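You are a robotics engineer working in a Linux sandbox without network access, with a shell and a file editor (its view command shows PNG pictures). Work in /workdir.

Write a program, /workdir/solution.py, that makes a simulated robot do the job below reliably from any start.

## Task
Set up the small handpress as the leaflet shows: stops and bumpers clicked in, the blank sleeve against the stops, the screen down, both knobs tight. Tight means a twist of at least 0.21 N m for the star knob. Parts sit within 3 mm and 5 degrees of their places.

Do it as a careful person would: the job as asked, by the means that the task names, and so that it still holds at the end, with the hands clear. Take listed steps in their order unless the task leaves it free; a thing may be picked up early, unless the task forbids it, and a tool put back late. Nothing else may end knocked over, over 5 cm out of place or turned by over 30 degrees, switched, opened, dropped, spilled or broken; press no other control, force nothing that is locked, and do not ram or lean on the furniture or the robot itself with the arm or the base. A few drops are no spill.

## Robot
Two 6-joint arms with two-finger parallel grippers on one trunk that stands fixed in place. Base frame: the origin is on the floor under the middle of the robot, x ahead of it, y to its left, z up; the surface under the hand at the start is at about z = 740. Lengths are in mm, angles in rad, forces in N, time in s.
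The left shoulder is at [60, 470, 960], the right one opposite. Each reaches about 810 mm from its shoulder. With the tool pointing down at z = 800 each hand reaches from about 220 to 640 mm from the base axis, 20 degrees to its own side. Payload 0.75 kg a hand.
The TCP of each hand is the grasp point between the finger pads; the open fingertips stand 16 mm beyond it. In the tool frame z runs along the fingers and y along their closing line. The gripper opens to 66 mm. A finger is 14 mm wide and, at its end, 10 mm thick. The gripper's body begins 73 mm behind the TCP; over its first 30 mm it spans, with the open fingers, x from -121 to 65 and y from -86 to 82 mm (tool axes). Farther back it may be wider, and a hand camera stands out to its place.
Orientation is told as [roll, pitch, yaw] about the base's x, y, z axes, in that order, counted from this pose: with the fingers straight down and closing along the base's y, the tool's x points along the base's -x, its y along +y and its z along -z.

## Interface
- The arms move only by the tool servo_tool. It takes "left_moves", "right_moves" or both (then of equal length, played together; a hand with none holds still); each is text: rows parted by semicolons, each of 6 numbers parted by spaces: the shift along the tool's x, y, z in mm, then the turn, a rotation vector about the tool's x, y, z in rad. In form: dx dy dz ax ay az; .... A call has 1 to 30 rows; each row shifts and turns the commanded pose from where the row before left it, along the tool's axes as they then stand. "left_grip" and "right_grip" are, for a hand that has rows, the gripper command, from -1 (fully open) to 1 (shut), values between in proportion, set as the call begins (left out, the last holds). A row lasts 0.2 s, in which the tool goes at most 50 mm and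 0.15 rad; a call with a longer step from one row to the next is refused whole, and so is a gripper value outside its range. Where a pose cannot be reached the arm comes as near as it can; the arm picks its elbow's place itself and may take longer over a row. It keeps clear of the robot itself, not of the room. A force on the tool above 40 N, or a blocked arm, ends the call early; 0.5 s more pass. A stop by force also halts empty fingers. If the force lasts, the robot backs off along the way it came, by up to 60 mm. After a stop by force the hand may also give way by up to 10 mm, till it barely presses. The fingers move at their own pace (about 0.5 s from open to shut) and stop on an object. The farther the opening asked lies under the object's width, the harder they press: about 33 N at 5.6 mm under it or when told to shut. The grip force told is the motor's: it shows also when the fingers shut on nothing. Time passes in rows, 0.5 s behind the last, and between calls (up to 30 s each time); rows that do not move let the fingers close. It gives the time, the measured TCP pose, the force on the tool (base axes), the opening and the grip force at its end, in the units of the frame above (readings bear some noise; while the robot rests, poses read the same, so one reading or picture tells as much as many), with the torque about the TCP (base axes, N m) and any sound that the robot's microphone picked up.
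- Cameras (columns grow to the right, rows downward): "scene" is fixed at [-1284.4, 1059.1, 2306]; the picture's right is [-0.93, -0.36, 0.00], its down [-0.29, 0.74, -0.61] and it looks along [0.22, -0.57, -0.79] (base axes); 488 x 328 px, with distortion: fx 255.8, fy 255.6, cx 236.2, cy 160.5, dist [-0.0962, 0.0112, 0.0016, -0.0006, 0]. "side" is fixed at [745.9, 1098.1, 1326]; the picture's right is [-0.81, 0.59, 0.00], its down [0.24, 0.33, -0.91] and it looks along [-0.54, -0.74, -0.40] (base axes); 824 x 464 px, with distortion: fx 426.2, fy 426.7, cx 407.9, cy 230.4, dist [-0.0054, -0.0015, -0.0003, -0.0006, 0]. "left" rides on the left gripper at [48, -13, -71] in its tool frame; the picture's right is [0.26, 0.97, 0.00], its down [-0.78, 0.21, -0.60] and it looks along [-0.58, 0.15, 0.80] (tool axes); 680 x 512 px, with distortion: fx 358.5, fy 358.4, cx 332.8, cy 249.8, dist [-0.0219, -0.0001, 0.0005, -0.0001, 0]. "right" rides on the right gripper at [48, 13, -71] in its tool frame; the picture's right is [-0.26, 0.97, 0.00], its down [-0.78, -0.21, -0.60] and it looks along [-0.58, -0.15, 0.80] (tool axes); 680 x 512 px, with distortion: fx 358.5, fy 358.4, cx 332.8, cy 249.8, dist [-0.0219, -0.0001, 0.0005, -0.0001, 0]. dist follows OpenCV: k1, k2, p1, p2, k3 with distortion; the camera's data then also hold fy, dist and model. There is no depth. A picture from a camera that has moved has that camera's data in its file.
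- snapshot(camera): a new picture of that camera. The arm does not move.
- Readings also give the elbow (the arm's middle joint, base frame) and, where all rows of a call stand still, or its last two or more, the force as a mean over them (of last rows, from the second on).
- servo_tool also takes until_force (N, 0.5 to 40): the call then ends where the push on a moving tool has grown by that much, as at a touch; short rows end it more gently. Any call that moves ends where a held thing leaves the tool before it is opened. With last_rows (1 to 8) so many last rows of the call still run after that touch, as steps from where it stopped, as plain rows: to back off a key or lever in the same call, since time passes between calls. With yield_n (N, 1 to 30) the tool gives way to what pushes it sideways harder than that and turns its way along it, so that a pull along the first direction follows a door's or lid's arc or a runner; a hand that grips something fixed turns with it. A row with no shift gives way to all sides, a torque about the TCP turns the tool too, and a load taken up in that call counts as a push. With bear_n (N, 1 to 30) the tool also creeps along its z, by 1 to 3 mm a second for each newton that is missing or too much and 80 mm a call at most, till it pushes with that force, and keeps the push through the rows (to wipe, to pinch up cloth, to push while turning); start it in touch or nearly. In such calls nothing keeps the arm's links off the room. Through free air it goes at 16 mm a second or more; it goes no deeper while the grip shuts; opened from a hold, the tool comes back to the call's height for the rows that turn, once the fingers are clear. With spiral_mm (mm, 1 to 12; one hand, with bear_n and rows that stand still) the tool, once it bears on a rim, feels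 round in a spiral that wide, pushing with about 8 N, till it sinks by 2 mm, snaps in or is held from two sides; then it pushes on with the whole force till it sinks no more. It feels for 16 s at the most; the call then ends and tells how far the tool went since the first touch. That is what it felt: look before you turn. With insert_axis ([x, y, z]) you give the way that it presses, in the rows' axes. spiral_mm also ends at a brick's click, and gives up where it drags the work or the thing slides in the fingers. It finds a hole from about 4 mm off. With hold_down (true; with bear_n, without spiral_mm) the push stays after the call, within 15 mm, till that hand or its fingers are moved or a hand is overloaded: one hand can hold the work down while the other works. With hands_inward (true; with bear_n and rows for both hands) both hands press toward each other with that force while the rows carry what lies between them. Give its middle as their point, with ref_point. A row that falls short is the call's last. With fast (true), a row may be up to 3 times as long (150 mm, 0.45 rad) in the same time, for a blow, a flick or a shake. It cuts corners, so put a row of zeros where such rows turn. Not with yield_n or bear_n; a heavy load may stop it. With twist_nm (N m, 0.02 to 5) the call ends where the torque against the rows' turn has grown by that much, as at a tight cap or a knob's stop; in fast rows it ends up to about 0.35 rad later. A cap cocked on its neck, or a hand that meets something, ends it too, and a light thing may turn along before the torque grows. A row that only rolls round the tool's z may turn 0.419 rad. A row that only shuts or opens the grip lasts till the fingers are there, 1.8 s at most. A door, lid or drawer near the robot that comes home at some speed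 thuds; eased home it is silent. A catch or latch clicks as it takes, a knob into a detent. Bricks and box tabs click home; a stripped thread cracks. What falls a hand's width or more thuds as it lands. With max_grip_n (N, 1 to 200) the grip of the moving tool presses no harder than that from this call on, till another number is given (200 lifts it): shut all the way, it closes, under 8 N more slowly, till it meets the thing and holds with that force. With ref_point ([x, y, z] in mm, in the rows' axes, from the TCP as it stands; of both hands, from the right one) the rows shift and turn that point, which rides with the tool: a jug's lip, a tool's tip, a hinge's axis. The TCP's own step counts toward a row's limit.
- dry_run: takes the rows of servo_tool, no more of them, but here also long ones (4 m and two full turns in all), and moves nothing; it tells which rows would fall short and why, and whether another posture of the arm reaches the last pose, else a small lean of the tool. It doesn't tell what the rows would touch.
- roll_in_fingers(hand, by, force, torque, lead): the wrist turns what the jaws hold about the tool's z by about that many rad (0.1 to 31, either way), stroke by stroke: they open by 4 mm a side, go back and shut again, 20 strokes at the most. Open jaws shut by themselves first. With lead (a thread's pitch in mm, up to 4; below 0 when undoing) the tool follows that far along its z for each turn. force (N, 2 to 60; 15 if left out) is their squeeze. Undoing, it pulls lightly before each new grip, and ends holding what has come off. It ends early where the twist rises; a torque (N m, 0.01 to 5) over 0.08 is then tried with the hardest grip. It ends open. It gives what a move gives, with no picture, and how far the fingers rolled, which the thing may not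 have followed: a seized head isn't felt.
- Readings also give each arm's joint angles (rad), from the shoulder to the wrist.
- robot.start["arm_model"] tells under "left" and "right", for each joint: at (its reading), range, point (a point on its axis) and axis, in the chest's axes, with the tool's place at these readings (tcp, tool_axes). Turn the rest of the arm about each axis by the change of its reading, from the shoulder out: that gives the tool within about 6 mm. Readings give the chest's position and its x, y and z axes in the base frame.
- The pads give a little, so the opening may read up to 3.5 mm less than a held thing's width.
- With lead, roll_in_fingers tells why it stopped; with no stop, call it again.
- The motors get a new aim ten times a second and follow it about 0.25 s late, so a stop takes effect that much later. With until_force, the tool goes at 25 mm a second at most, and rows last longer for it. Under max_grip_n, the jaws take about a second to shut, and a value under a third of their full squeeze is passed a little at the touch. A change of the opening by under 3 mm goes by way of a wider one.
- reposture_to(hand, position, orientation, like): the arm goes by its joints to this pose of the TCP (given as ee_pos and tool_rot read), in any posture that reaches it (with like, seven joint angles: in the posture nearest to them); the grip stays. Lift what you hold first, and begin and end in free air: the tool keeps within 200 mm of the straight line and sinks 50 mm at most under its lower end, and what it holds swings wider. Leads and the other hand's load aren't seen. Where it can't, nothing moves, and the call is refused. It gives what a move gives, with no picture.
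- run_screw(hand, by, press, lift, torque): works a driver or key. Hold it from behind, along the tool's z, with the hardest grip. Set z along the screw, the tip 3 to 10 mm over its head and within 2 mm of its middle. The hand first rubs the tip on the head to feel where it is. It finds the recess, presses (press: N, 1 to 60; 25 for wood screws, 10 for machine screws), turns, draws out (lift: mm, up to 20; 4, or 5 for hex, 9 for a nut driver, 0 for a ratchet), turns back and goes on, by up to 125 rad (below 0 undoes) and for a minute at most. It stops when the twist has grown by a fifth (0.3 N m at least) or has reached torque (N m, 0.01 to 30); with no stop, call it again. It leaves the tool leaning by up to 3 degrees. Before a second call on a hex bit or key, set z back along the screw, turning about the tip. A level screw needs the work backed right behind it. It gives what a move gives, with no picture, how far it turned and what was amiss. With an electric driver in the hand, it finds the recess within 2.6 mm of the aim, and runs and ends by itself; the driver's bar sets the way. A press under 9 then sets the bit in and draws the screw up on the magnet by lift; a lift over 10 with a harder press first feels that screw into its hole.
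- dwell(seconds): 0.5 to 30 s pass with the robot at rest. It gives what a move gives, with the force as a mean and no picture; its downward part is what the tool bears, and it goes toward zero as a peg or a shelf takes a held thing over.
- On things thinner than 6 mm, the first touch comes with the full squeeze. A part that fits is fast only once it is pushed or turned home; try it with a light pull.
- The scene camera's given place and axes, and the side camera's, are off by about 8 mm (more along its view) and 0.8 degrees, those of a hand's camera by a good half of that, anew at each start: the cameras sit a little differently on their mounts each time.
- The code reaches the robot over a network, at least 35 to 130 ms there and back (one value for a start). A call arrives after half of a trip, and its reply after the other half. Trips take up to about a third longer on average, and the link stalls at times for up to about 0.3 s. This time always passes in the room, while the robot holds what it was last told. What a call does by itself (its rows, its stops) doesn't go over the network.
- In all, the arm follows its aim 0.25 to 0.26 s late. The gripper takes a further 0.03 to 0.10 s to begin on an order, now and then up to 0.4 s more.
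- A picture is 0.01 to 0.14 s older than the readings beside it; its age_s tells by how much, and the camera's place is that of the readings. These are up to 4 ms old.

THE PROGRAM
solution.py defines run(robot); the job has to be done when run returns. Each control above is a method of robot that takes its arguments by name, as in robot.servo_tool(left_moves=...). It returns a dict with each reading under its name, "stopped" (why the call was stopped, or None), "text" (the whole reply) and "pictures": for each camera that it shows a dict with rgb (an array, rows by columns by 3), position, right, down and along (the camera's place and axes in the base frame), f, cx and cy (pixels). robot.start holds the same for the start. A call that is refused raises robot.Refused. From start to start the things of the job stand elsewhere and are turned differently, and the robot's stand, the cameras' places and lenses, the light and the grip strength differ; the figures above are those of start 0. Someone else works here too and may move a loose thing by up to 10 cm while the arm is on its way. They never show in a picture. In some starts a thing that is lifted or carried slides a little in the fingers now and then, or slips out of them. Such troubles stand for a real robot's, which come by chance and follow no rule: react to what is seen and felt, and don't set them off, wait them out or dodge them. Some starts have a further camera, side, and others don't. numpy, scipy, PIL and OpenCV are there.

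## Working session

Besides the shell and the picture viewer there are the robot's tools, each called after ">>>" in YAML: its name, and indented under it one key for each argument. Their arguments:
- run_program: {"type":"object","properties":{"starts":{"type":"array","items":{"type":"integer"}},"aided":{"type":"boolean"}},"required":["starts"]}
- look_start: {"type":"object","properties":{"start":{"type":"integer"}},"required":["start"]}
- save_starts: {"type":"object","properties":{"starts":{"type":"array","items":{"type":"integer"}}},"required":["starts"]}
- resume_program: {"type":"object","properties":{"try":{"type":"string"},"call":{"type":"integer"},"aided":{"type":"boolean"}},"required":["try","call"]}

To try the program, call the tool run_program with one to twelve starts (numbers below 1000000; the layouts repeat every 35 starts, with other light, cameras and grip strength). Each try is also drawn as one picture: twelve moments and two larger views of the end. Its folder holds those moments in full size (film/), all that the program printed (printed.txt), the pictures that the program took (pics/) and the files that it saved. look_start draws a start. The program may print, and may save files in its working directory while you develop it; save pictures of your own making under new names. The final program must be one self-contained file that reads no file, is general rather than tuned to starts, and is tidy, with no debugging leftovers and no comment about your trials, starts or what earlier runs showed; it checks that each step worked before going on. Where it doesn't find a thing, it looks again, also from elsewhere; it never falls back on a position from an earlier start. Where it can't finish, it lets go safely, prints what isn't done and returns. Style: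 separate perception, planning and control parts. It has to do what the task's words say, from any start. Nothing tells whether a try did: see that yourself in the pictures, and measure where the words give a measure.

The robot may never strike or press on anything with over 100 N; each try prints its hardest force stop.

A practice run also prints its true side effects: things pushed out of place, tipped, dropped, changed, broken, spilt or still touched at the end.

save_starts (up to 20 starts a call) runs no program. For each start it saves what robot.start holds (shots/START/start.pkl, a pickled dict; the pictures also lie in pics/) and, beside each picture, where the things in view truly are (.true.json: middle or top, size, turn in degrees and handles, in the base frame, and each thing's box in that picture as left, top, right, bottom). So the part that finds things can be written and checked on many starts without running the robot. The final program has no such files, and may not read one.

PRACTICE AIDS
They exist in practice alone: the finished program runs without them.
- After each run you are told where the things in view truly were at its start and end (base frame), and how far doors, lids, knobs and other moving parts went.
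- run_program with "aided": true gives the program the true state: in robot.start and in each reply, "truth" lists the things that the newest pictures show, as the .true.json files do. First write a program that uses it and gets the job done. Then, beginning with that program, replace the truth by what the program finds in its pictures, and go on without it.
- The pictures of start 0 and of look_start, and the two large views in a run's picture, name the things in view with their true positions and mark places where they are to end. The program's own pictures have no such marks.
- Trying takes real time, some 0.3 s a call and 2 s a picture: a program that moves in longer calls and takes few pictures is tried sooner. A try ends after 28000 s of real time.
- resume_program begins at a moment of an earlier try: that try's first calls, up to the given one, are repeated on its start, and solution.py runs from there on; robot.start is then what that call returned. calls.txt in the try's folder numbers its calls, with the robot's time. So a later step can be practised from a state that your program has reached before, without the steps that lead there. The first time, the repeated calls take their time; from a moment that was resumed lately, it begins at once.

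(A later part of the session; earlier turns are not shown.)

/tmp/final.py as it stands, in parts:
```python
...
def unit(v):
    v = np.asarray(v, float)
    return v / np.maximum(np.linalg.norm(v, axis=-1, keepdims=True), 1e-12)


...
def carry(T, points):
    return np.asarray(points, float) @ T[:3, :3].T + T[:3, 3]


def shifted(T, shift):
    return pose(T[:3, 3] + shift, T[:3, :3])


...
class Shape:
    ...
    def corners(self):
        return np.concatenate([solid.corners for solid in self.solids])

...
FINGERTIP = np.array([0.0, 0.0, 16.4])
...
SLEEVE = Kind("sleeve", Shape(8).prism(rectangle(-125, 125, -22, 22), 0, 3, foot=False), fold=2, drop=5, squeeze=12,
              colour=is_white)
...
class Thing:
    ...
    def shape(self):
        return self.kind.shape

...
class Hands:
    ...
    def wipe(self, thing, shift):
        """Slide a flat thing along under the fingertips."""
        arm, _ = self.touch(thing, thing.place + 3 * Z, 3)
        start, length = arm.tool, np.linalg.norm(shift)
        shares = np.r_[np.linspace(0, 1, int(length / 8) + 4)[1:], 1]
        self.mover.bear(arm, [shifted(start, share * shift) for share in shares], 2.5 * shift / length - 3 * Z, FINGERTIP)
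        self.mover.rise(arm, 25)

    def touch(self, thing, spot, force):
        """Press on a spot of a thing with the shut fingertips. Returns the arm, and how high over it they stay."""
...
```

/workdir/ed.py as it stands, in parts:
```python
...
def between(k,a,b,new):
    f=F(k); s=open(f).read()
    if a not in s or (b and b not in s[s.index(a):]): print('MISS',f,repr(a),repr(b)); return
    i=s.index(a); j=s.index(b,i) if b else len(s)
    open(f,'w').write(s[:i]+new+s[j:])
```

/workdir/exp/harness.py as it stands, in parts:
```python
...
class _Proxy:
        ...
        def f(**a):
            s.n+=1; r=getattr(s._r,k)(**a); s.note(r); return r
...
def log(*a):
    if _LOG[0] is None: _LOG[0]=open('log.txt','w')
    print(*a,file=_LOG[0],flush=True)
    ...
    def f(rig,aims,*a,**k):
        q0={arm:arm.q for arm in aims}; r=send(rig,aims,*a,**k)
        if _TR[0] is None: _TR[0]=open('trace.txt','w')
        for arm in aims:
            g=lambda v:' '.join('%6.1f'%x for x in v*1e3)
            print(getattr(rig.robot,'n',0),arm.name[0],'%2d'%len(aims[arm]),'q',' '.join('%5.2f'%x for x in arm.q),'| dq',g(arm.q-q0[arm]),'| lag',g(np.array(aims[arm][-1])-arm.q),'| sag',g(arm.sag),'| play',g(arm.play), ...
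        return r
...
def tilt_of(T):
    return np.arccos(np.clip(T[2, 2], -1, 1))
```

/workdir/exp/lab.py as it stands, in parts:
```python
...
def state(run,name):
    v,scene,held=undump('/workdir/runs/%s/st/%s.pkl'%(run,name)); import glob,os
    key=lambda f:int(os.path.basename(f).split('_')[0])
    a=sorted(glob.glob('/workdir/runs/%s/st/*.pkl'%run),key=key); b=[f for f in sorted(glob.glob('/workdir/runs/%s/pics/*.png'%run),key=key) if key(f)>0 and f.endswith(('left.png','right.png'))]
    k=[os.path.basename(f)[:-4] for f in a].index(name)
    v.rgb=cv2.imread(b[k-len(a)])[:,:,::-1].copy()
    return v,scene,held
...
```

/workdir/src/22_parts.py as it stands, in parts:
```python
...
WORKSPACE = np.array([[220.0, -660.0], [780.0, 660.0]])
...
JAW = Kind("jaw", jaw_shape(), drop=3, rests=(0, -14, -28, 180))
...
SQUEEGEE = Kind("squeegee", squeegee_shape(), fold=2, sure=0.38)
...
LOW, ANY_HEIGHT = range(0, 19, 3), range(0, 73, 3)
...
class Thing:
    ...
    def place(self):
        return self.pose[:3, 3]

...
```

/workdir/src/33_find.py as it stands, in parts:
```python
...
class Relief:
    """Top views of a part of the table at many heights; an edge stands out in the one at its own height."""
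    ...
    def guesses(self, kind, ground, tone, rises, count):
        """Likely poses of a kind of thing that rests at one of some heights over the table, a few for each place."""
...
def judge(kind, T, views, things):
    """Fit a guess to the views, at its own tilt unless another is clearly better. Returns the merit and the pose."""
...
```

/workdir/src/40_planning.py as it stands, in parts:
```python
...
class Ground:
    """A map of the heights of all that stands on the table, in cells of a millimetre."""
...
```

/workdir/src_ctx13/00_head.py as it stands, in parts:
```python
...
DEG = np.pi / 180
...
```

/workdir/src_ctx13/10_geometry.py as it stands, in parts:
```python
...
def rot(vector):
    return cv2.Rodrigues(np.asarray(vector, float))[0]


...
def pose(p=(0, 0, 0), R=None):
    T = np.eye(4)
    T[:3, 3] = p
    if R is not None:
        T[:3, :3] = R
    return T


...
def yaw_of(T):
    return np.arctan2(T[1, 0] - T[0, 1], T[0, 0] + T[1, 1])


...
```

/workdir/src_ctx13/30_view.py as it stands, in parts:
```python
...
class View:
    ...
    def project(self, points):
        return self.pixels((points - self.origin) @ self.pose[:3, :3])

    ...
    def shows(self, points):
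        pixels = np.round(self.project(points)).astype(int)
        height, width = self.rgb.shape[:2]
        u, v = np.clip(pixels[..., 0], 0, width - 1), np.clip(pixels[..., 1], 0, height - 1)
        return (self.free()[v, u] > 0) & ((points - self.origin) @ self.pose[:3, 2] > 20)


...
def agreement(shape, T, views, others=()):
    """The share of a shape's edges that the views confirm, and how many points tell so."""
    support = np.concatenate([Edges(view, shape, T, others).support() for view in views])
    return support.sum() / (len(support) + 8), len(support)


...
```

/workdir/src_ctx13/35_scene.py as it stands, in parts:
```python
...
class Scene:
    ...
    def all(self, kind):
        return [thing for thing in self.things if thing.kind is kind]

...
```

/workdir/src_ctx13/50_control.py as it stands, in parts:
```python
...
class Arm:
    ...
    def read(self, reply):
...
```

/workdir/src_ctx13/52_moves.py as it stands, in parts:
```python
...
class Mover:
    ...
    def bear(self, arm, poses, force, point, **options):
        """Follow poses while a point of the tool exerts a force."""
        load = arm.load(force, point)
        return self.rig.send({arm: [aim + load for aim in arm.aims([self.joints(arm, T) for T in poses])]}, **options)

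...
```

```bash
cd /workdir; python3 - <<'E'
from ed import *
between(54,'    def wipe(self, thing, shift):','        log("   slid"','''    def wipe(self, thing, shift):
        """Slide a flat thing along under the fingertips."""
        force = 3.0 if thing.kind is SLEEVE else 8.0
        arm, _ = self.touch(thing, carry(thing.pose, thing.shape.corners()[:, 2].max() * Z), 3)
        start, length = arm.tool, np.linalg.norm(shift)
        poses = [shifted(start, share * shift) for share in (*np.linspace(0, 1, int(length / 8) + 4)[1:], 1)]
        self.mover.bear(arm, poses, force * (0.8 * unit(shift) - Z), FINGERTIP)
''')
E
sed -n 86,131p src/52_moves.py; sed -e 's/^TESTS=.*/TESTS=[(SCREEN,[(0,110),(10,50),(0,160)]),(PLATEN,[(0,158),(20,165),(0,60)])]/' exp/drop.py > exp/drop2.py; ./build.sh exp/drop2.py; python3 final.py /tmp/final.py
```

```text
    def grip(self, arm, opening, force=200):
        self.rig.send({arm: [arm.aim]}, {arm: opening}, max_grip_n=force)

    def bear(self, arm, poses, force, point, **options):
        """Follow poses while a point of the tool exerts a force."""
        load = arm.load(force, point)
        return self.rig.send({arm: [aim + load for aim in arm.aims([self.joints(arm, T) for T in poses])]}, **options)

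    def drag(self, arm, shift):
        """Shift the tool against the friction of what it pulls, and ease off. Returns how far it came."""
        start, length, way = arm.tool, np.linalg.norm(shift), unit(shift)
        force, came = 4 * way, np.zeros(3)
        while came @ way < length - 2.5 and np.linalg.norm(force) < 36:
            goal = (came @ way + min(8, 0.6 * (length - came @ way))) * way
            aim = self.joints(arm, shifted(start, goal)) + arm.sag + arm.load(force, FINGERTIP)
            if self.rig.send({arm: [aim] * 2}):
                break
            came, before = carry(arm.tool, FINGERTIP) - carry(start, FINGERTIP), came
            aside = came - (came @ way) * way
            lag = (goal - came) @ way
            force = force + way * (3.0 if (came - before) @ way < 0.3 else np.clip(0.4 * lag, -3, 2)) - 0.3 * aside
            log("   drag", came, force)
        self.rig.sync(arm)
        return carry(arm.tool, FINGERTIP) - carry(start, FINGERTIP)

    @staticmethod
    def swung(arm, T, point, height):
        """The pose from which the shoulder alone lowers a point of the tool by a height to where it is at T."""
        q = Mover.joints(arm, T)
        return arm.eye.tool(q - SHOULDER * height / np.linalg.norm((carry(T, point) - arm.chain.shoulder)[:2]))

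    def lower(self, arm, point, way, force, wiggle=1.0):
        """Lower the tool by the shoulder, so that it does not stray, and bear down. Returns how far it sank."""
        start, load = carry(arm.tool, point), arm.load(-force * Z, point)
        still = arm.q + arm.sag + SHOULDER * arm.play
        down = SHOULDER * way / -arm.rates(point)[2, 1]
        aims = [still + share * down + share ** 2 * load for share in ((0.3, 0.7, 1) if way else (1,))]
        if wiggle:
            aims += [aims[-1] + wiggle * WIGGLE * [a, 0, b, -a, b, 0]
                     for a, b in ((1, 0), (0, 1), (-1, 0), (0, -1), (0, 0))]
        arm.lean = SHOULDER.copy()
        self.rig.send({arm: aims})
        return start[2] - carry(arm.tool, point)[2]

    def seek(self, arm, T, point, sight, depth, force, capture, taps, test=None):
unused in is_red {'light', 'yellow'}
unused in is_green {'light', 'yellow'}
unused in hold {'g', 'a'}
used once: []
undefined: set()
3170 lines
```

>>> run_program:
  starts: [122,142]

```text
start 122: the program ran to its end; ended at 645 s after 373 calls; force stops 0; side effects: none; picture: runs/058_start122/film.png
truly, at the start (base frame, mm): press bed middle [472.0, -100.0, 761.0], turned -90.0 degrees; glass platen middle [480.0, 135.0, 762.0], turned -79.0 degrees; blank sleeve middle [462.0, -507.0, 759.0], turned 0.0 degrees; sleeve screen middle [455.0, 272.0, 768.0], turned -79.0 degrees; clamp jaw middle [482.0, -583.0, 744.0], turned -146.0 degrees; clamp jaw middle [682.0, -366.0, 744.0], turned 127.0 degrees; small squeegee middle [587.0, -395.0, 787.0], turned -90.0 degrees; register stop middle [432.0, -305.0, 760.0], turned -90.0 degrees; screen bumper middle [482.0, -305.0, 761.0], turned -90.0 degrees; screen bumper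 middle [507.0, -258.0, 747.0], turned -64.0 degrees; star knob middle [415.0, -377.0, 759.0], turned -117.0 degrees; star knob middle [377.0, -433.0, 759.0], turned -90.0 degrees; fittings board middle [462.0, -410.0, 754.0], turned -90.0 degrees; screen hinge middle [614.0, -75.0, 775.0], turned to -0.0 degrees (shut 0.0, open 65.0); screen board middle [462.0, 231.0, 749.0], turned -79.0 degrees
truly, at the end (base frame, mm): press bed middle [436.0, -100.0, 761.0], turned -89.0 degrees; glass platen middle [480.0, 135.0, 762.0], turned -79.0 degrees; blank sleeve middle [386.0, -518.0, 759.0], turned 2.0 degrees; sleeve screen middle [433.0, 60.0, 781.0], turned -89.0 degrees; clamp jaw middle [482.0, -583.0, 744.0], turned -146.0 degrees; clamp jaw middle [682.0, -366.0, 744.0], turned 127.0 degrees; small squeegee middle [502.0, -402.0, 787.0], turned -88.0 degrees; register stop middle [317.0, -256.0, 746.0], turned 150.0 degrees; register stop middle [293.0, -320.0, 760.0], turned -88.0 degrees; register stop middle [343.0, -318.0, 760.0], turned -88.0 degrees; screen bumper middle [393.0, -316.0, 761.0], turned -90.0 degrees; star knob middle [329.0, -392.0, 759.0], turned -115.0 degrees; star knob middle [293.0, -449.0, 759.0], turned -88.0 degrees; fittings board middle [377.0, -423.0, 754.0], turned -88.0 degrees; green t-shirt middle [498.0, 537.0, 766.0]; screen board middle [462.0, 231.0, 749.0], turned -79.0 degrees
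truly, parts that move: screen hinge turns from 0 (shut) to 65 (open) degrees: -0 at the start, -0 to -0 on the way, -0 at the end

start 142: the program crashed; ended at 236 s after 120 calls; force stops 0; side effects: none; picture: runs/058_start142/film.png
truly, at the start (base frame, mm): press bed middle [522.0, 100.0, 761.0], turned -90.0 degrees; glass platen middle [511.0, 333.0, 762.0], turned -85.0 degrees; blank sleeve middle [503.0, -318.0, 759.0], turned -2.0 degrees; sleeve screen middle [500.0, 472.0, 768.0], turned -85.0 degrees; clamp jaw middle [477.0, -184.0, 752.0], turned -7.0 degrees; clamp jaw middle [697.0, -181.0, 748.0], turned 43.0 degrees; small squeegee middle [631.0, -210.0, 787.0], turned -92.0 degrees; register stop middle [323.0, -57.0, 746.0], turned -64.0 degrees; register stop middle [438.0, -61.0, 746.0], turned -44.0 degrees; register stop middle [462.0, -133.0, 754.0], turned -4.0 degrees; screen bumper middle [511.0, -59.0, 747.0], turned -116.0 degrees; screen bumper middle [627.0, -124.0, 755.0], turned 116.0 degrees; star knob middle [422.0, -174.0, 759.0], turned -92.0 degrees; star knob middle [343.0, -210.0, 759.0], turned -47.0 degrees; fittings board middle [506.0, -221.0, 754.0], turned -92.0 degrees; screen board middle [504.0, 430.0, 749.0], turned -85.0 degrees
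truly, at the end (base frame, mm): press bed middle [522.0, 100.0, 761.0], turned -90.0 degrees; glass platen middle [511.0, 333.0, 762.0], turned -85.0 degrees; blank sleeve middle [503.0, -318.0, 759.0], turned -2.0 degrees; sleeve screen middle [500.0, 472.0, 768.0], turned -85.0 degrees; clamp jaw middle [477.0, -184.0, 752.0], turned -7.0 degrees; clamp jaw middle [697.0, -181.0, 748.0], turned 43.0 degrees; small squeegee middle [631.0, -210.0, 787.0], turned -92.0 degrees; register stop middle [462.0, -133.0, 754.0], turned -4.0 degrees; screen bumper middle [627.0, -124.0, 755.0], turned 116.0 degrees; star knob middle [422.0, -174.0, 759.0], turned -92.0 degrees; star knob middle [343.0, -210.0, 759.0], turned -47.0 degrees; screen board middle [504.0, 430.0, 749.0], turned -85.0 degrees; green t-shirt middle [548.0, 737.0, 766.0]; fittings board middle [506.0, -221.0, 754.0], turned -92.0 degrees; blue ink pot middle [872.0, -520.0, 784.0], turned -111.0 degrees
truly, parts that move: screen hinge turns from 0 (shut) to 65 (open) degrees: -0 at the start, -0 to -0 on the way, -0 at the end
Traceback (most recent call last):
  File "solution.py", line 3340, in run
    J=Job(_Proxy(robot)); _J[0]=J; J.scout.explore(); bed=J.scene.bed; J.pull_bed()
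                                   ~~~~~~~~~~~~~~~^^
  File "solution.py", line 2370, in explore
    raise Failure("not found: " + ", ".join(missing))
<run_path>.Failure: not found: jaw
```

```bash
cd /workdir; cat runs/058_start142/log.txt | cut -c1-240; echo ======; grep -v "drag" runs/058_start122/log.txt | cut -c1-200
```

```text
  search bed 0.81 [520.  96. 769.] t0 y-1 0.13 [504. 478. 773.] t0 y4
cal 477 0.19 [519.74  96.92 768.14] -0.6350792238665246
  search bed 0.80 [520.  96. 769.] t0 y-1 0.14 [503. 408. 771.] t0 y4
cal 764 0.19 [519.64  96.84 768.09] -0.6293197553513435
  search screen 0.86 [502. 469. 756.] t0 y4
  search platen 0.77 [512. 330. 755.] t0 y4 0.22 [465. 327. 756.] t0 y4
  search sleeve 0.78 [ 496. -321.  757.] t0 y178 0.31 [ 532. -323.  757.] t0 y178
  search tray 0.65 [ 501. -223.  747.] t0 y-2 0.23 [ 466. -463.  741.] t0 y179
  search squeegee 0.74 [ 629. -214.  750.] t3 y88 0.18 [737. 139. 750.] t0 y163
  search board 0.82 [505. 427. 745.] t0 y4 0.21 [ 467. -478.  744.] t0 y180
  search knob 0.82 [ 417. -176.  746.] t0 y27 0.79 [ 338. -211.  746.] t0 y73 0.28 [506. -65. 759.] t180 y-144
  search jaw 0.68 [ 472. -189.  750.] t14 y83 0.32 [ 643. -339.  751.] t180 y52 0.31 [ 391. -318.  765.] t180 y-12
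  search stop 0.77 [434. -63. 746.] t0 y61 0.76 [ 457. -136.  755.] t48 y-69 0.71 [319. -58. 746.] t0 y59 0.42 [ 561. -649.  749.] t90 y46
  search bumper 0.82 [507. -62. 747.] t0 y29 0.79 [ 622. -129.  755.] t0 y28 0.26 [ 526. -274.  756.] t90 y-94
  search jaw 0.33 [ 464. -192.  757.] t15 y-17 0.28 [ 689. -196.  758.] t164 y-49
  search jaw 0.47 [ 472. -185.  754.] t0 y-97 0.25 [656. 181. 783.] t169 y110
  search jaw 0.39 [657. 175. 776.] t28 y-0 0.37 [631. 182. 814.] t180 y167
======
  search bed 0.81 [ 470. -106.  769.] t0 y-1 0.12 [453. 253. 770.] t0 y179
cal 681 0.19 [ 470.23 -105.66  768.64] -0.8664342136827622
  search bed 0.80 [ 470. -106.  769.] t0 y-1 0.11 [450. 245. 769.] t0 y-179
cal 977 0.20 [ 470.21 -105.65  768.29] -0.8916776072120025
  search screen 0.90 [459. 267. 757.] t0 y10
  search platen 0.81 [482. 130. 756.] t0 y10 0.25 [439. 122. 756.] t0 y10
  search sleeve 0.73 [ 454. -512.  758.] t0 y179 0.27 [ 413. -512.  758.] t0 y179
  search tray 0.64 [ 456. -414.  747.] t0 y-1 0.51 [465. 228. 746.] t0 y10
  search squeegee 0.69 [ 583. -402.  750.] t2 y89 0.28 [ 438. -225.  747.] t0 y179
  search board 0.84 [466. 225. 746.] t0 y10 0.00 [ 425. -107.  749.] t0 y180
  search knob 0.78 [ 409. -381.  746.] t0 y62 0.74 [ 370. -437.  747.] t0 y30 0.23 [ 502. -267.  759.] t180 y68
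  search jaw 0.74 [ 471. -586.  743.] t14 y-57 0.66 [ 678. -373.  742.] t14 y-143 0.40 [ 709. -235.  762.] t26 y175
  search stop 0.70 [ 313. -259.  747.] t0 y28 0.69 [ 427. -310.  760.] t0 y60 0.67 [ 377. -309.  760.] t0 y60 0.21 [534. 290. 768.] t90 y36
  search bumper 0.81 [ 503. -264.  748.] t0 y55 0.75 [ 477. -310.  761.] t0 y33 0.25 [ 483. -462.  760.] t90 y-94
  bed [-0.36  0.69  0.64  0.03  0.06 -0.14] 0.86
  hook [2.39 0.64 0.48]
  recognise bed 0.79 [ 3.59  0.07 -0.1  -0.15  0.18  1.27]
  bed [-0.    0.   -0.02 -0.14  0.23  0.  ] 0.79
pulled 41 [-46.09  -0.73  -1.64] [-36.86   0.77   0.52]
leg screen [458.6  266.54 756.5 ] 1.0   t 109
  reach screen left tilt 15 52.0 [ 0.5   0.11  0.12  0.04 -0.14 -0.05] 0.69
  inhand [ 0.04 -0.29  0.07 -0.28 -0.25  0.05] 0.73 open 21.6
leg screen [456.62 267.4  782.3 ] 0.6 held  t 124
TEST screen FETCHED 68 t 124 next (0, 110)
  recognise bed 0.80 [ 0.15  0.15 -0.07 -0.02  0.04  0.04]
  bed [-0.02  0.    0.08 -0.06  0.19  0.01] 0.79
  bed [-0.18 -0.06 -0.33  0.06 -0.06 -0.05] 0.80
  recognise screen 0.23 [-0.64  1.91 -2.38 -0.01  0.02 -0.96]
  search screen 0.24 [432.   4. 766.] t0 y0
  search screen 0.26 [437.   8. 766.] t0 y-1
leg screen [432.23   3.88 786.05] 2.7   t 204
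  reach screen right tilt 20 52.0 [-0.7  -0.75  0.24  0.17 -0.19  0.11] 0.77
  inhand [-0.49 -0.09 -0.32 -0.06 -0.01 -0.27] 0.69 open 21.6
leg screen [429.76   2.52 806.09] 1.6 held  t 252
TEST screen FETCHED 132 t 252 next (10, 50)
  recognise bed 0.79 [ 0.39 -0.11  0.4  -0.1   0.08  0.03]
  bed [-0.03 -0.   -0.02 -0.11  0.16  0.  ] 0.78
  bed [-0.1   0.37  0.12  0.08 -0.02 -0.01] 0.80
  recognise screen 0.44 [ 1.49 -1.07 -3.14 -0.55 -4.52  0.69]
  search screen 0.33 [450. -53. 798.] t5 y-0
  search screen 0.24 [446. -56. 768.] t0 y179
leg screen [447.63 -53.35 792.25] 0.8   t 330
  reach screen left tilt 20 52.0 [ 1.21 -0.45  0.15  0.1  -0.43 -0.07] 0.79
  inhand [ 0.36 -0.18  0.24 -0.16 -0.78  0.11] 0.74 open 21.6
leg screen [444.96 -48.59 802.72] 0.5 held  t 378
TEST screen FETCHED 197 t 378 next (0, 160)
  recognise bed 0.78 [-0.11 -0.35 -0.3  -0.14  0.13  0.  ]
  bed [-0.02 -0.01  0.   -0.16  0.23  0.  ] 0.78
  recognise screen 0.15 [ 1.23 -2.33 -0.16 -0.01  0.   -1.57]
  search screen 0.81 [434.  54. 771.] t2 y0
leg screen [433.81  54.5  770.71] 0.9   t 411
  reach screen left tilt 20 52.0 [-0.44  0.1  -0.11 -0.04 -0.12  0.  ] 0.78
  inhand [ 0.49 -0.32  0.34 -0.25 -0.31  0.12] 0.78 open 21.8
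leg screen [430.69  55.39 792.09] 0.5 held  t 439
TEST screen FETCHED 229 t 439 next None
  put back [430.24 124.74 789.69]
leg platen [482.07 129.68 756.03] inf   t 453
  recognise platen 0.86 [ 0.03 -0.46  1.15 -0.01  0.01 -0.08]
leg platen [482.1  129.22 757.18] inf   t 458
  aside inf
  recognise tray 0.74 [ 0.49 -0.62  0.79 -0.1   0.1   0.06]
  reach tray right tilt -25 50.0 [-0.92 -0.49  0.17 -0.01 -0.39  0.01] 0.66
  recognise tray 0.74 [ 0.1  -0.25  0.64 -0.12  0.01  1.19]
tray [-64.   0.   0.] [-61.82   0.68   0.15] [-62.16  -0.68   0.17]
  recognise platen 0.85 [ 0.35  0.15 -0.25 -0.01  0.    0.02]
leg platen [482.44 129.37 756.93] inf   t 509
  aside inf
  recognise tray 0.75 [ 0.02 -0.11  0.75 -0.09  0.02  0.02]
  reach tray right tilt -25 50.0 [-0.65 -0.53 -0.02  0.07 -0.31  0.12] 0.64
  recognise tray 0.73 [ 0.23 -0.58  0.69 -0.06  0.07  0.9 ]
tray [-24.47 -11.41   0.  ] [-22.71 -10.52  -0.22] [-85.28 -12.42   0.14]
  recognise platen 0.85 [-0.57 -0.09  0.67 -0.01  0.01 -0.03]
leg platen [481.87 129.28 757.6 ] inf   t 554
  aside inf
  recognise tray 0.74 [-0.02  0.26  0.85 -0.07  0.05 -0.02]
SETBACK Failure('the platen lies where no hand can get at it') 319
  recognise bed 0.81 [ 0.12  0.01 -0.17 -0.02  0.03 -0.03]
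  bed [-0.02 -0.01  0.02 -0.11  0.2   0.  ] 0.80
  recognise platen 0.84 [ 0.3   0.2  -0.49 -0.01  0.    0.01]
leg platen [482.17 129.48 757.11] inf   t 580
  aside inf
  recognise tray 0.75 [ 0.06  0.06  0.63 -0.08  0.06  0.02]
SETBACK Failure('the platen lies where no hand can get at it') 336
  recognise bed 0.80 [ 0.02 -0.09  0.01 -0.12  0.08  0.03]
  bed [-0.02 -0.01  0.   -0.17  0.23  0.  ] 0.79
  recognise platen 0.86 [ 0.15 -0.12 -0.09 -0.02  0.    0.01]
leg platen [482.32 129.36 757.01] inf   t 606
  aside inf
  recognise tray 0.73 [-0.02 -0.21  0.74 -0.05  0.05 -0.  ]
SETBACK Failure('the platen lies where no hand can get at it') 353
  recognise bed 0.77 [ 0.04  0.03  0.09 -0.07  0.05 -0.02]
  bed [-0.03 -0.02  0.01 -0.16  0.23  0.  ] 0.77
  recognise platen 0.85 [ 0.2   0.1  -0.07 -0.01  0.01 -0.01]
leg platen [482.52 129.46 756.95] inf   t 632
  aside inf
  recognise tray 0.74 [ 0.1   0.19  0.66 -0.09  0.03 -0.04]
SETBACK Failure('the platen lies where no hand can get at it') 370
TEST platen GAVEUP 370 t 640 next (0, 158)
```

View /workdir/runs/058_start122/film.png

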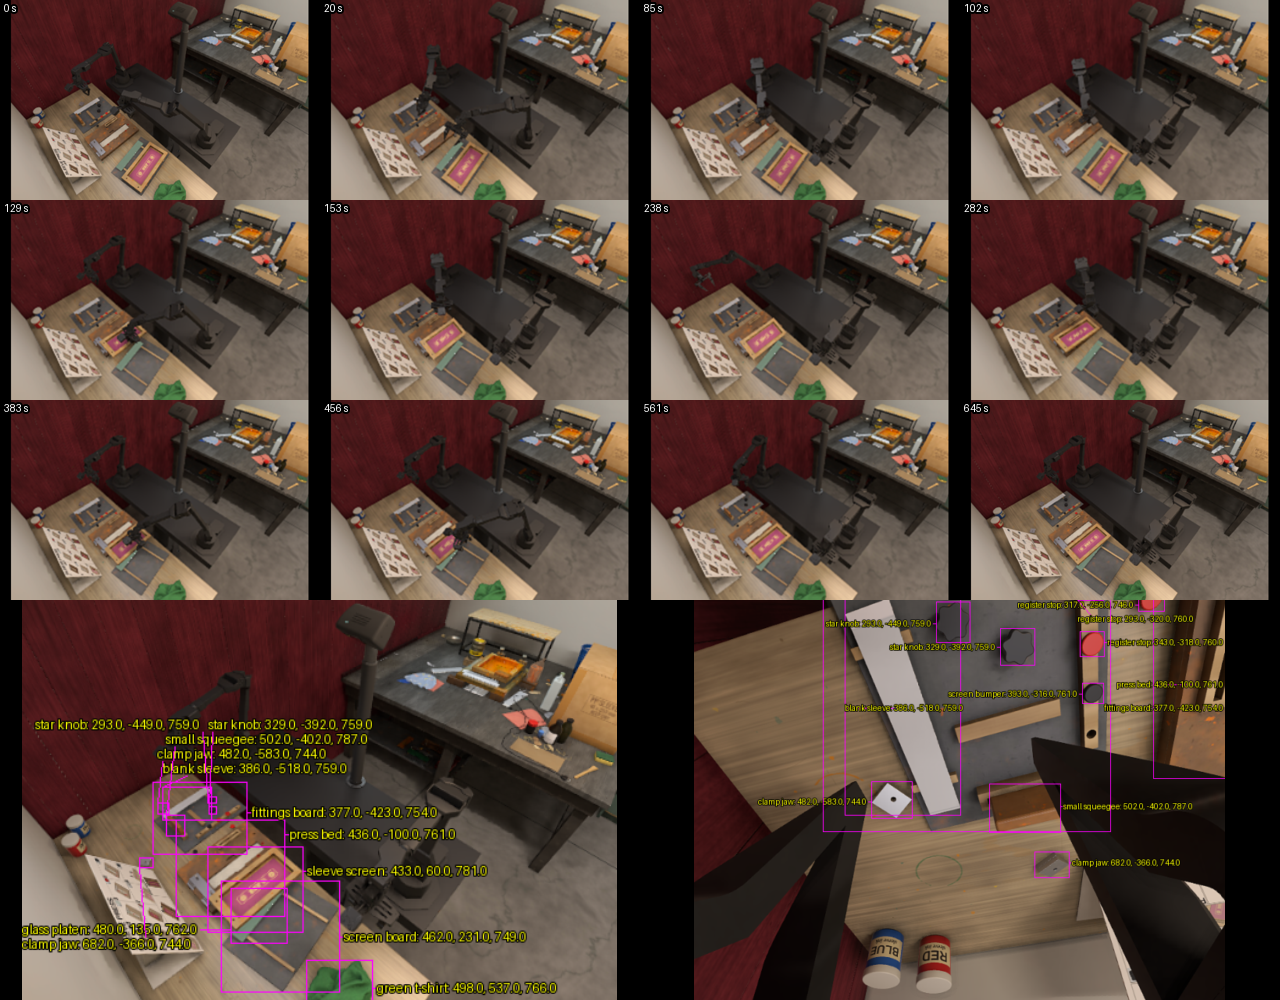

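```bash
cd /workdir; export OMP_NUM_THREADS=1 OPENBLAS_NUM_THREADS=1; ls runs/058_start142/st | tr '\n' ' '; cat > exp/j142.py <<'E'
exec(open('/workdir/exp/dev.py').read())
def log(*a): print(*a)
import os
run='058_start142'
names=sorted(f[:-4] for f in os.listdir('/workdir/runs/%s/st'%run))
st=[state(run,n) for n in names]; S=st[-1][1]
eyes={s[0].name.split('_')[1]:s[0].eye for s in st}
V=[s[0] for s in st]
E
cat > /tmp/t.py <<'E'
exec(open('/workdir/exp/j142.py').read())
P=np.array([693,-186,748.]); ims=[]
for v in V[20:]:
    if v.shows(P[None])[0]:
        u=v.project(P[None])[0]; d=np.linalg.norm(v.origin-P); r=max(20,int(50*358/d))
        im=cv2.getRectSubPix(v.rgb[:,:,::-1].copy(),(2*r,2*r),tuple(map(float,u))); im=cv2.resize(im,(240,240),interpolation=cv2.INTER_CUBIC)[::-1,::-1].copy()
        cv2.putText(im,'%s %d'%(v.name,d),(3,14),0,.5,(0,255,255)); ims.append(im)
while len(ims)%6: ims.append(np.zeros((240,240,3),np.uint8))
cv2.imwrite('v/a.png',np.vstack([np.hstack(ims[i:i+6]) for i in range(0,len(ims),6)]))
E
python3 /tmp/t.py; sed -n 1,60p src/30_view.py
```

```text
004_left.pkl 005_right.pkl 007_left.pkl 008_right.pkl 010_left.pkl 011_right.pkl 013_left.pkl 014_right.pkl 016_left.pkl 017_right.pkl 019_left.pkl 020_right.pkl 022_left.pkl 023_right.pkl 025_left.pkl 026_right.pkl 028_left.pkl 029_right.pkl 031_left.pkl 032_right.pkl 035_right.pkl 037_right.pkl 039_right.pkl 041_right.pkl 043_right.pkl 045_right.pkl 047_right.pkl 049_right.pkl 051_right.pkl 053_right.pkl 055_right.pkl 057_right.pkl 060_left.pkl 061_right.pkl 063_left.pkl 064_right.pkl 066_left.pkl 067_right.pkl 069_left.pkl 070_right.pkl 072_left.pkl 073_right.pkl 075_left.pkl 076_right.pkl 078_left.pkl 079_right.pkl 081_left.pkl 082_right.pkl 084_left.pkl 085_right.pkl 087_left.pkl 088_right.pkl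 092_left.pkl 093_right.pkl 095_left.pkl 096_right.pkl 098_left.pkl 099_right.pkl 101_left.pkl 102_right.pkl 104_left.pkl 105_right.pkl 107_left.pkl 108_right.pkl 110_left.pkl 111_right.pkl 113_left.pkl 114_right.pkl 116_left.pkl 117_right.pkl 119_left.pkl 120_right.pkl # ----------------------------------------------------------------------------
# Perception: pictures and edges
# ----------------------------------------------------------------------------

BORDER = np.array(list(itertools.product((0, 340, 680), (0, 256, 512))), float)     # pixels round a hand's picture


def sample(image, pixels):
    """Interpolated values of an image at an array of pixel positions."""
    flat = pixels.reshape(-1, pixels.shape[-2], 2).astype(np.float32)
    values = cv2.remap(image, flat, None, cv2.INTER_LINEAR, borderMode=cv2.BORDER_REPLICATE)
    return values.reshape(pixels.shape[:-1] + image.shape[2:]).astype(np.float32)


def colour_step(difference, mean):
    """Size of a change of colour, relative to the brightness at which it happens."""
    grey = difference.mean(-1)
    tint = difference - grey[..., None]
    return np.sqrt(grey ** 2 + (tint ** 2).sum(-1)) / (mean.mean(-1) + 25)


class View:
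    """A picture of a hand camera, with the pose from which it was taken."""

    def __init__(self, eye, picture, q, opening):
        self.eye, self.q, self.opening = eye, q, opening
        self.rgb = np.ascontiguousarray(picture["rgb"][:, :, :3])
        self.K = np.array([[picture["f"], 0, picture["cx"] - 0.5],
                           [0, picture.get("fy", picture["f"]), picture["cy"] - 0.5], [0, 0, 1]])
        self.dist = np.asarray(picture.get("dist", np.zeros(5)), float)
        self.pose = eye.tool(q) @ eye.mount
        self.mask = None

    @property
    def origin(self):
        return self.pose[:3, 3]

    @property
    def tool(self):
        return self.pose @ inverse(self.eye.mount)

    def in_tool_frame(self):
        view = copy.copy(self)
        view.pose = self.eye.mount
        return view

    def pixels(self, local):
        """Pixels of points given in the camera's frame."""
        depth = np.maximum(local[..., 2], 1.0)
        x, y = local[..., 0] / depth, local[..., 1] / depth
        k1, k2, p1, p2, _ = self.dist
        r2 = np.minimum(x * x + y * y, 3.0)
        radial = 1 + r2 * (k1 + k2 * r2)
        u = x * radial + 2 * p1 * x * y + p2 * (r2 + 2 * x * x)
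        v = y * radial + p1 * (r2 + 2 * y * y) + 2 * p2 * x * y
        return np.stack([self.K[0, 0] * u + self.K[0, 2], self.K[1, 1] * v + self.K[1, 2]], -1)

    def project(self, points):
        return self.pixels((points - self.origin) @ self.pose[:3, :3])
```

View /workdir/v/a.png

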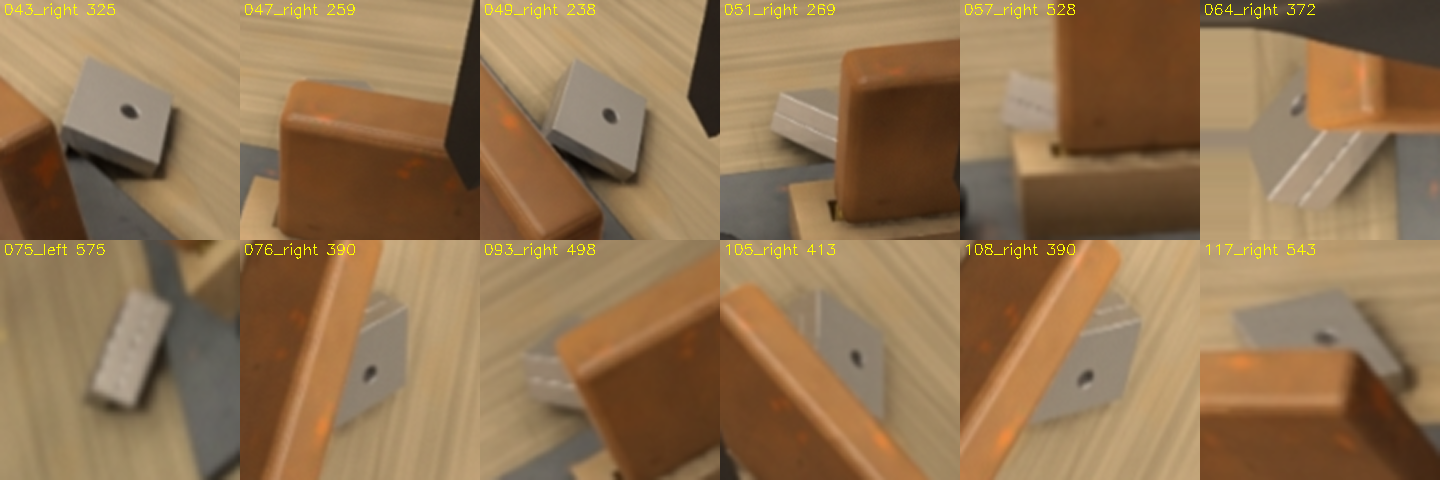

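```bash
cd /workdir; export OMP_NUM_THREADS=1 OPENBLAS_NUM_THREADS=1; cat > /tmp/t.py <<'E'
exec(open('/workdir/exp/j142.py').read())
peer=V[20:32]; things=S.things
print([(t.kind.name,t.place.round()) for t in things])
T0=pose((693,-186,746),rot(Z*133*DEG)@rot(Y*-28*DEG))
for vs,n in ((peer,'peer'),(V[32:52],'tour1'),(V[52:],'tour2')):
    m,T=judge(JAW,T0,vs,things); print(n,m,T[:3,3],T[2,:3],yaw_of(T)/DEG,[(v.name,'%.2f/%d'%agreement(JAW.shape,T,[v],[(t.shape,t.pose) for t in things])) for v in vs if v.shows(T[None,:3,3])[0]])
t=time.time()
R=Relief(peer,*WORKSPACE,S.all(SQUEEGEE)); g=Ground(things,S.table)
for rises in (LOW,ANY_HEIGHT):
    for poses in R.guesses(JAW,g,S.tone,rises,8):
        print('group',time.time()-t)
        for T in poses: m,U=judge(JAW,T,peer,things); print('   ',T[:3,3],'t%.0f y%.0f'%(tilt_of(T)/DEG,yaw_of(T)/DEG),'-> %.2f'%m,U[:3,3],'t%.0f y%.0f'%(tilt_of(U)/DEG,yaw_of(U)/DEG))
E
python3 /tmp/t.py
```

```text
[('bed', array([520.,  97., 768.])), ('screen', array([502., 469., 756.])), ('platen', array([512., 330., 755.])), ('sleeve', array([ 496., -321.,  757.])), ('tray', array([ 501., -223.,  747.])), ('squeegee', array([ 629., -214.,  750.])), ('board', array([505., 427., 745.])), ('knob', array([ 417., -176.,  746.])), ('knob', array([ 338., -211.,  746.])), ('jaw', array([ 472., -189.,  750.])), ('stop', array([434., -63., 746.])), ('stop', array([ 457., -136.,  755.])), ('stop', array([319., -58., 746.])), ('bumper', array([507., -62., 747.])), ('bumper', array([ 622., -129.,  755.]))]
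peer 0.6188499296949176 [ 692.41 -187.36  745.42] [0.47 0.   0.88] 132.73373889686673 [('043_right', '0.66/97'), ('047_right', '0.31/13'), ('049_right', '0.57/125'), ('051_right', '0.71/66'), ('057_right', '0.20/33')]
tour1 0.6051601724811084 [ 692.05 -188.48  746.21] [ 0.47 -0.    0.88] 131.7882974384193 [('075_left', '0.49/100'), ('076_right', '0.58/63')]
tour2 0.5792615051841336 [ 693.44 -188.18  745.28] [0.47 0.   0.88] 131.5433816348372 [('093_right', '0.40/49'), ('105_right', '0.52/72'), ('108_right', '0.59/70'), ('117_right', '0.59/63')]
group 9.734665632247925
    [ 465.18 -195.04  764.09] t180 y0 -> 0.25 [ 468.36 -193.72  761.54] t180 y125
    [ 463.   -192.9   760.13] t28 y90 -> 0.30 [ 464.78 -192.22  758.23] t28 y90
    [ 459.96 -194.18  764.09] t180 y0 -> 0.30 [ 461.47 -190.93  764.95] t173 y100
    [ 460.15 -198.    764.09] t0 y180 -> 0.23 [ 459.21 -197.35  764.39] t0 y175
    [ 462.18 -195.04  761.09] t0 y75 -> 0.36 [ 466.88 -193.94  755.73] t0 y75
    [ 460.   -188.85  761.09] t0 y-90 -> 0.40 [ 466.14 -185.63  754.88] t0 y-97
group 11.116207599639893
    [ 346.   -333.15  749.09] t180 y0 -> 0.00 [ 347.04 -333.12  747.04] t180 y83
    [ 346.   -323.85  749.09] t180 y0 -> 0.00 [ 347.12 -325.22  748.55] t180 y-119
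    [ 346.   -332.09  744.72] t14 y90 -> 0.00 [ 346.33 -332.13  742.04] t14 y89
    [ 339.85 -324.    752.09] t180 y0 -> 0.00 [ 341.   -325.69  749.11] t180 y-127
    [ 343.   -326.85  749.09] t0 y-90 -> 0.26 [ 344.91 -327.87  747.79] t0 y-91
    [ 346.15 -324.    749.09] t180 y0 -> 0.00 [ 345.63 -325.77  749.05] t180 y16
group 11.754305839538574
    [ 691.27 -187.57  749.09] t180 y0 -> 0.20 [ 689.88 -187.04  748.92] t180 y122
    [ 689.58 -197.73  758.09] t180 y0 -> 0.28 [ 689.42 -196.11  757.74] t164 y-49
    [ 692.04 -190.81  747.72] t14 y120 -> 0.58 [ 692.33 -187.45  745.46] t28 y133
    [ 686.42 -192.27  758.09] t180 y0 -> 0.19 [ 685.12 -192.07  759.1 ] t180 y-37
    [ 690.73 -193.43  752.09] t0 y-150 -> 0.36 [ 691.54 -190.42  750.95] t12 y-152
    [ 696.22 -186.45  745.13] t28 y30 -> 0.19 [ 695.42 -185.17  745.35] t28 y30
group 12.828746795654297
    [ 381.85 -315.    764.09] t180 y0 -> 0.00 [ 384.53 -316.77  762.12] t180 y61
    [ 385.15 -315.    764.09] t180 y0 -> 0.00 [ 387.27 -316.98  761.94] t180 y-146
    [ 391.   -311.85  764.09] t180 y0 -> 0.21 [ 390.13 -313.03  763.78] t180 y-11
    [ 388.   -321.15  764.09] t180 y0 -> 0.15 [ 388.17 -321.85  764.09] t180 y-90
    [ 384.85 -315.    758.09] t0 y-0 -> 0.00 [ 386.92 -317.27  753.94] t0 y-2
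    [ 388.15 -315.    758.09] t0 y180 -> 0.00 [ 390.97 -316.96  754.35] t0 y178
group 13.37861156463623
    [ 639.85 -339.    749.09] t180 y0 -> 0.22 [ 639.33 -338.06  750.65] t180 y-52
    [ 646.15 -339.    749.09] t180 y0 -> 0.00 [ 645.37 -338.04  749.29] t180 y87
    [ 646.   -345.15  749.09] t180 y0 -> 0.00 [ 644.16 -344.58  745.52] t180 y-82
    [ 646.   -338.85  749.09] t180 y0 -> 0.00 [ 643.4  -338.81  747.42] t180 y3
    [ 646.15 -339.    746.09] t0 y180 -> 0.00 [ 647.18 -339.23  740.35] t0 y179
    [ 640.91 -339.    744.72] t14 y-0 -> 0.20 [ 641.25 -339.02  742.26] t14 y-2
group 14.258262872695923
    [ 523.15 -255.    761.09] t180 y0 -> 0.00 [ 522.31 -254.44  758.95] t180 y-44
    [ 516.85 -255.    761.09] t180 y0 -> 0.21 [ 516.54 -254.    761.58] t180 y-172
    [ 517.   -261.15  761.09] t180 y0 -> 0.15 [ 516.11 -260.23  759.18] t180 y99
    [ 517.   -257.85  761.09] t180 y0 -> 0.21 [ 516.33 -256.    758.99] t180 y-168
    [ 523.15 -255.    755.09] t0 y180 -> 0.14 [ 522.47 -253.38  754.97] t0 y178
    [ 522.1  -258.    757.13] t28 y-0 -> 0.09 [ 522.13 -258.34  759.2 ] t28 y0
group 15.891731262207031
    [ 519.85 -174.    761.09] t180 y0 -> 0.00 [ 519.58 -174.55  760.95] t180 y-86
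    [ 526.15 -174.    761.09] t180 y0 -> 0.00 [ 525.5  -174.82  759.  ] t180 y-44
    [ 520.   -167.85  764.09] t180 y0 -> 0.11 [ 520.53 -167.07  762.55] t180 y100
    [ 520.   -177.15  764.09] t180 y0 -> 0.20 [ 518.95 -172.18  760.26] t175 y18
    [ 525.09 -174.    756.72] t14 y180 -> 0.17 [ 524.78 -174.07  758.03] t14 y177
    [ 519.1  -177.    760.13] t28 y-0 -> 0.10 [ 518.77 -176.44  759.53] t28 y-2
group 17.11181116104126
    [417.85 -75.   755.09] t180 y0 -> 0.19 [419.61 -73.91 753.8 ] t180 y-61
    [424.15 -75.   755.09] t180 y0 -> 0.16 [425.87 -74.03 753.55] t180 y146
    [424.   -78.15 755.09] t180 y0 -> 0.16 [425.86 -77.9  753.81] t180 y-173
    [424.15 -72.   749.09] t0 y180 -> 0.16 [426.18 -71.86 745.63] t0 y178
    [424.   -71.85 752.09] t0 y-90 -> 0.18 [424.32 -72.7  752.69] t0 y-91
    [427.91 -72.   747.72] t14 y-0 -> 0.19 [427.89 -72.09 746.28] t14 y-3
group 30.5970516204834
    [ 453.96 -197.18  773.09] t180 y0 -> 0.32 [ 460.82 -191.49  766.15] t172 y98
    [ 459.18 -198.04  770.09] t180 y0 -> 0.30 [ 458.88 -199.27  772.46] t180 y61
    [ 454.04 -201.82  779.09] t180 y0 -> 0.23 [ 454.75 -202.19  781.31] t171 y-20
    [ 463.   -192.9   760.13] t28 y90 -> 0.30 [ 464.78 -192.22  758.23] t28 y90
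    [ 454.04 -201.82  773.09] t0 y165 -> 0.26 [ 460.07 -199.94  769.48] t6 y165
    [ 460.98 -197.46  762.72] t14 y-15 -> 0.33 [ 464.14 -192.28  757.18] t15 y-17
group 31.652696132659912
    [ 346.   -333.15  749.09] t180 y0 -> 0.00 [ 347.04 -333.12  747.04] t180 y83
    [ 346.   -323.85  749.09] t180 y0 -> 0.00 [ 347.12 -325.22  748.55] t180 y-119
    [ 346.   -332.09  744.72] t14 y90 -> 0.00 [ 346.33 -332.13  742.04] t14 y89
    [ 339.85 -324.    752.09] t180 y0 -> 0.00 [ 341.   -325.69  749.11] t180 y-127
    [ 343.   -326.85  749.09] t0 y-90 -> 0.26 [ 344.91 -327.87  747.79] t0 y-91
    [ 346.15 -324.    749.09] t180 y0 -> 0.00 [ 345.63 -325.77  749.05] t180 y16
group 32.18393659591675
    [ 468.46 -191.02  753.72] t14 y75 -> 0.00 [ 471.32 -190.28  750.02] t14 y83
    [ 472.15 -195.    767.09] t180 y0 -> 0.15 [ 472.52 -192.74  764.2 ] t180 y-166
    [ 468.85 -195.    767.09] t180 y0 -> 0.17 [ 469.39 -195.7   768.29] t180 y-82
    [ 468.18 -198.04  758.09] t180 y0 -> 0.00 [ 469.5  -195.89  758.44] t180 y155
    [ 466.82 -179.96  767.09] t180 y0 -> 0.13 [ 466.7  -180.98  769.77] t180 y170
    [ 467.19 -196.96  756.72] t14 y-30 -> 0.24 [ 469.22 -194.42  753.18] t14 y-29
group 32.90344834327698
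    [ 448.04 -204.82  779.09] t0 y165 -> 0.21 [ 450.22 -204.41  777.68] t0 y162
    [ 445.   -197.85  779.09] t0 y-90 -> 0.22 [ 446.86 -196.74  776.38] t0 y-88
    [ 448.82 -206.96  776.09] t180 y0 -> 0.13 [ 452.46 -206.73  774.87] t180 y-120
    [ 445.23 -201.87  778.13] t28 y105 -> 0.18 [ 446.07 -201.1   778.55] t28 y104
    [ 441.85 -198.    770.09] t0 y-0 -> 0.16 [ 445.21 -197.29  768.71] t0 y4
    [ 441.85 -198.    773.09] t180 y0 -> 0.17 [ 444.74 -196.41  772.53] t180 y-38
group 33.68471956253052
    [ 691.27 -187.57  749.09] t180 y0 -> 0.20 [ 689.88 -187.04  748.92] t180 y122
    [ 689.58 -197.73  758.09] t180 y0 -> 0.28 [ 689.42 -196.11  757.74] t164 y-49
    [ 692.04 -190.81  747.72] t14 y120 -> 0.58 [ 692.33 -187.45  745.46] t28 y133
    [ 686.42 -192.27  758.09] t180 y0 -> 0.19 [ 685.12 -192.07  759.1 ] t180 y-37
    [ 690.73 -193.43  752.09] t0 y-150 -> 0.36 [ 691.54 -190.42  750.95] t12 y-152
    [ 696.22 -186.45  745.13] t28 y30 -> 0.19 [ 695.42 -185.17  745.35] t28 y30
group 34.37411046028137
    [ 381.85 -315.    764.09] t180 y0 -> 0.00 [ 384.53 -316.77  762.12] t180 y61
    [ 385.15 -315.    764.09] t180 y0 -> 0.00 [ 387.27 -316.98  761.94] t180 y-146
    [ 388.   -308.85  767.09] t180 y0 -> 0.22 [ 388.63 -310.57  766.92] t180 y-139
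    [ 388.   -321.15  764.09] t180 y0 -> 0.15 [ 388.17 -321.85  764.09] t180 y-90
    [ 384.85 -315.    758.09] t0 y-0 -> 0.00 [ 386.92 -317.27  753.94] t0 y-2
    [ 388.15 -315.    758.09] t0 y180 -> 0.00 [ 390.97 -316.96  754.35] t0 y178
group 34.818570613861084
    [ 639.85 -339.    749.09] t180 y0 -> 0.22 [ 639.33 -338.06  750.65] t180 y-52
    [ 646.15 -339.    749.09] t180 y0 -> 0.00 [ 645.37 -338.04  749.29] t180 y87
    [ 646.   -345.15  749.09] t180 y0 -> 0.00 [ 644.16 -344.58  745.52] t180 y-82
    [ 646.   -338.85  749.09] t180 y0 -> 0.00 [ 643.4  -338.81  747.42] t180 y3
    [ 646.15 -339.    746.09] t0 y180 -> 0.00 [ 647.18 -339.23  740.35] t0 y179
    [ 640.91 -339.    744.72] t14 y-0 -> 0.20 [ 641.25 -339.02  742.26] t14 y-2
group 35.53088855743408
    [ 523.15 -255.    761.09] t180 y0 -> 0.00 [ 522.31 -254.44  758.95] t180 y-44
    [ 516.85 -255.    761.09] t180 y0 -> 0.21 [ 516.54 -254.    761.58] t180 y-172
    [ 517.   -261.15  761.09] t180 y0 -> 0.15 [ 516.11 -260.23  759.18] t180 y99
    [ 517.   -257.85  761.09] t180 y0 -> 0.21 [ 516.33 -256.    758.99] t180 y-168
    [ 523.15 -255.    755.09] t0 y180 -> 0.14 [ 522.47 -253.38  754.97] t0 y178
    [ 522.1  -258.    757.13] t28 y-0 -> 0.09 [ 522.13 -258.34  759.2 ] t28 y0
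```

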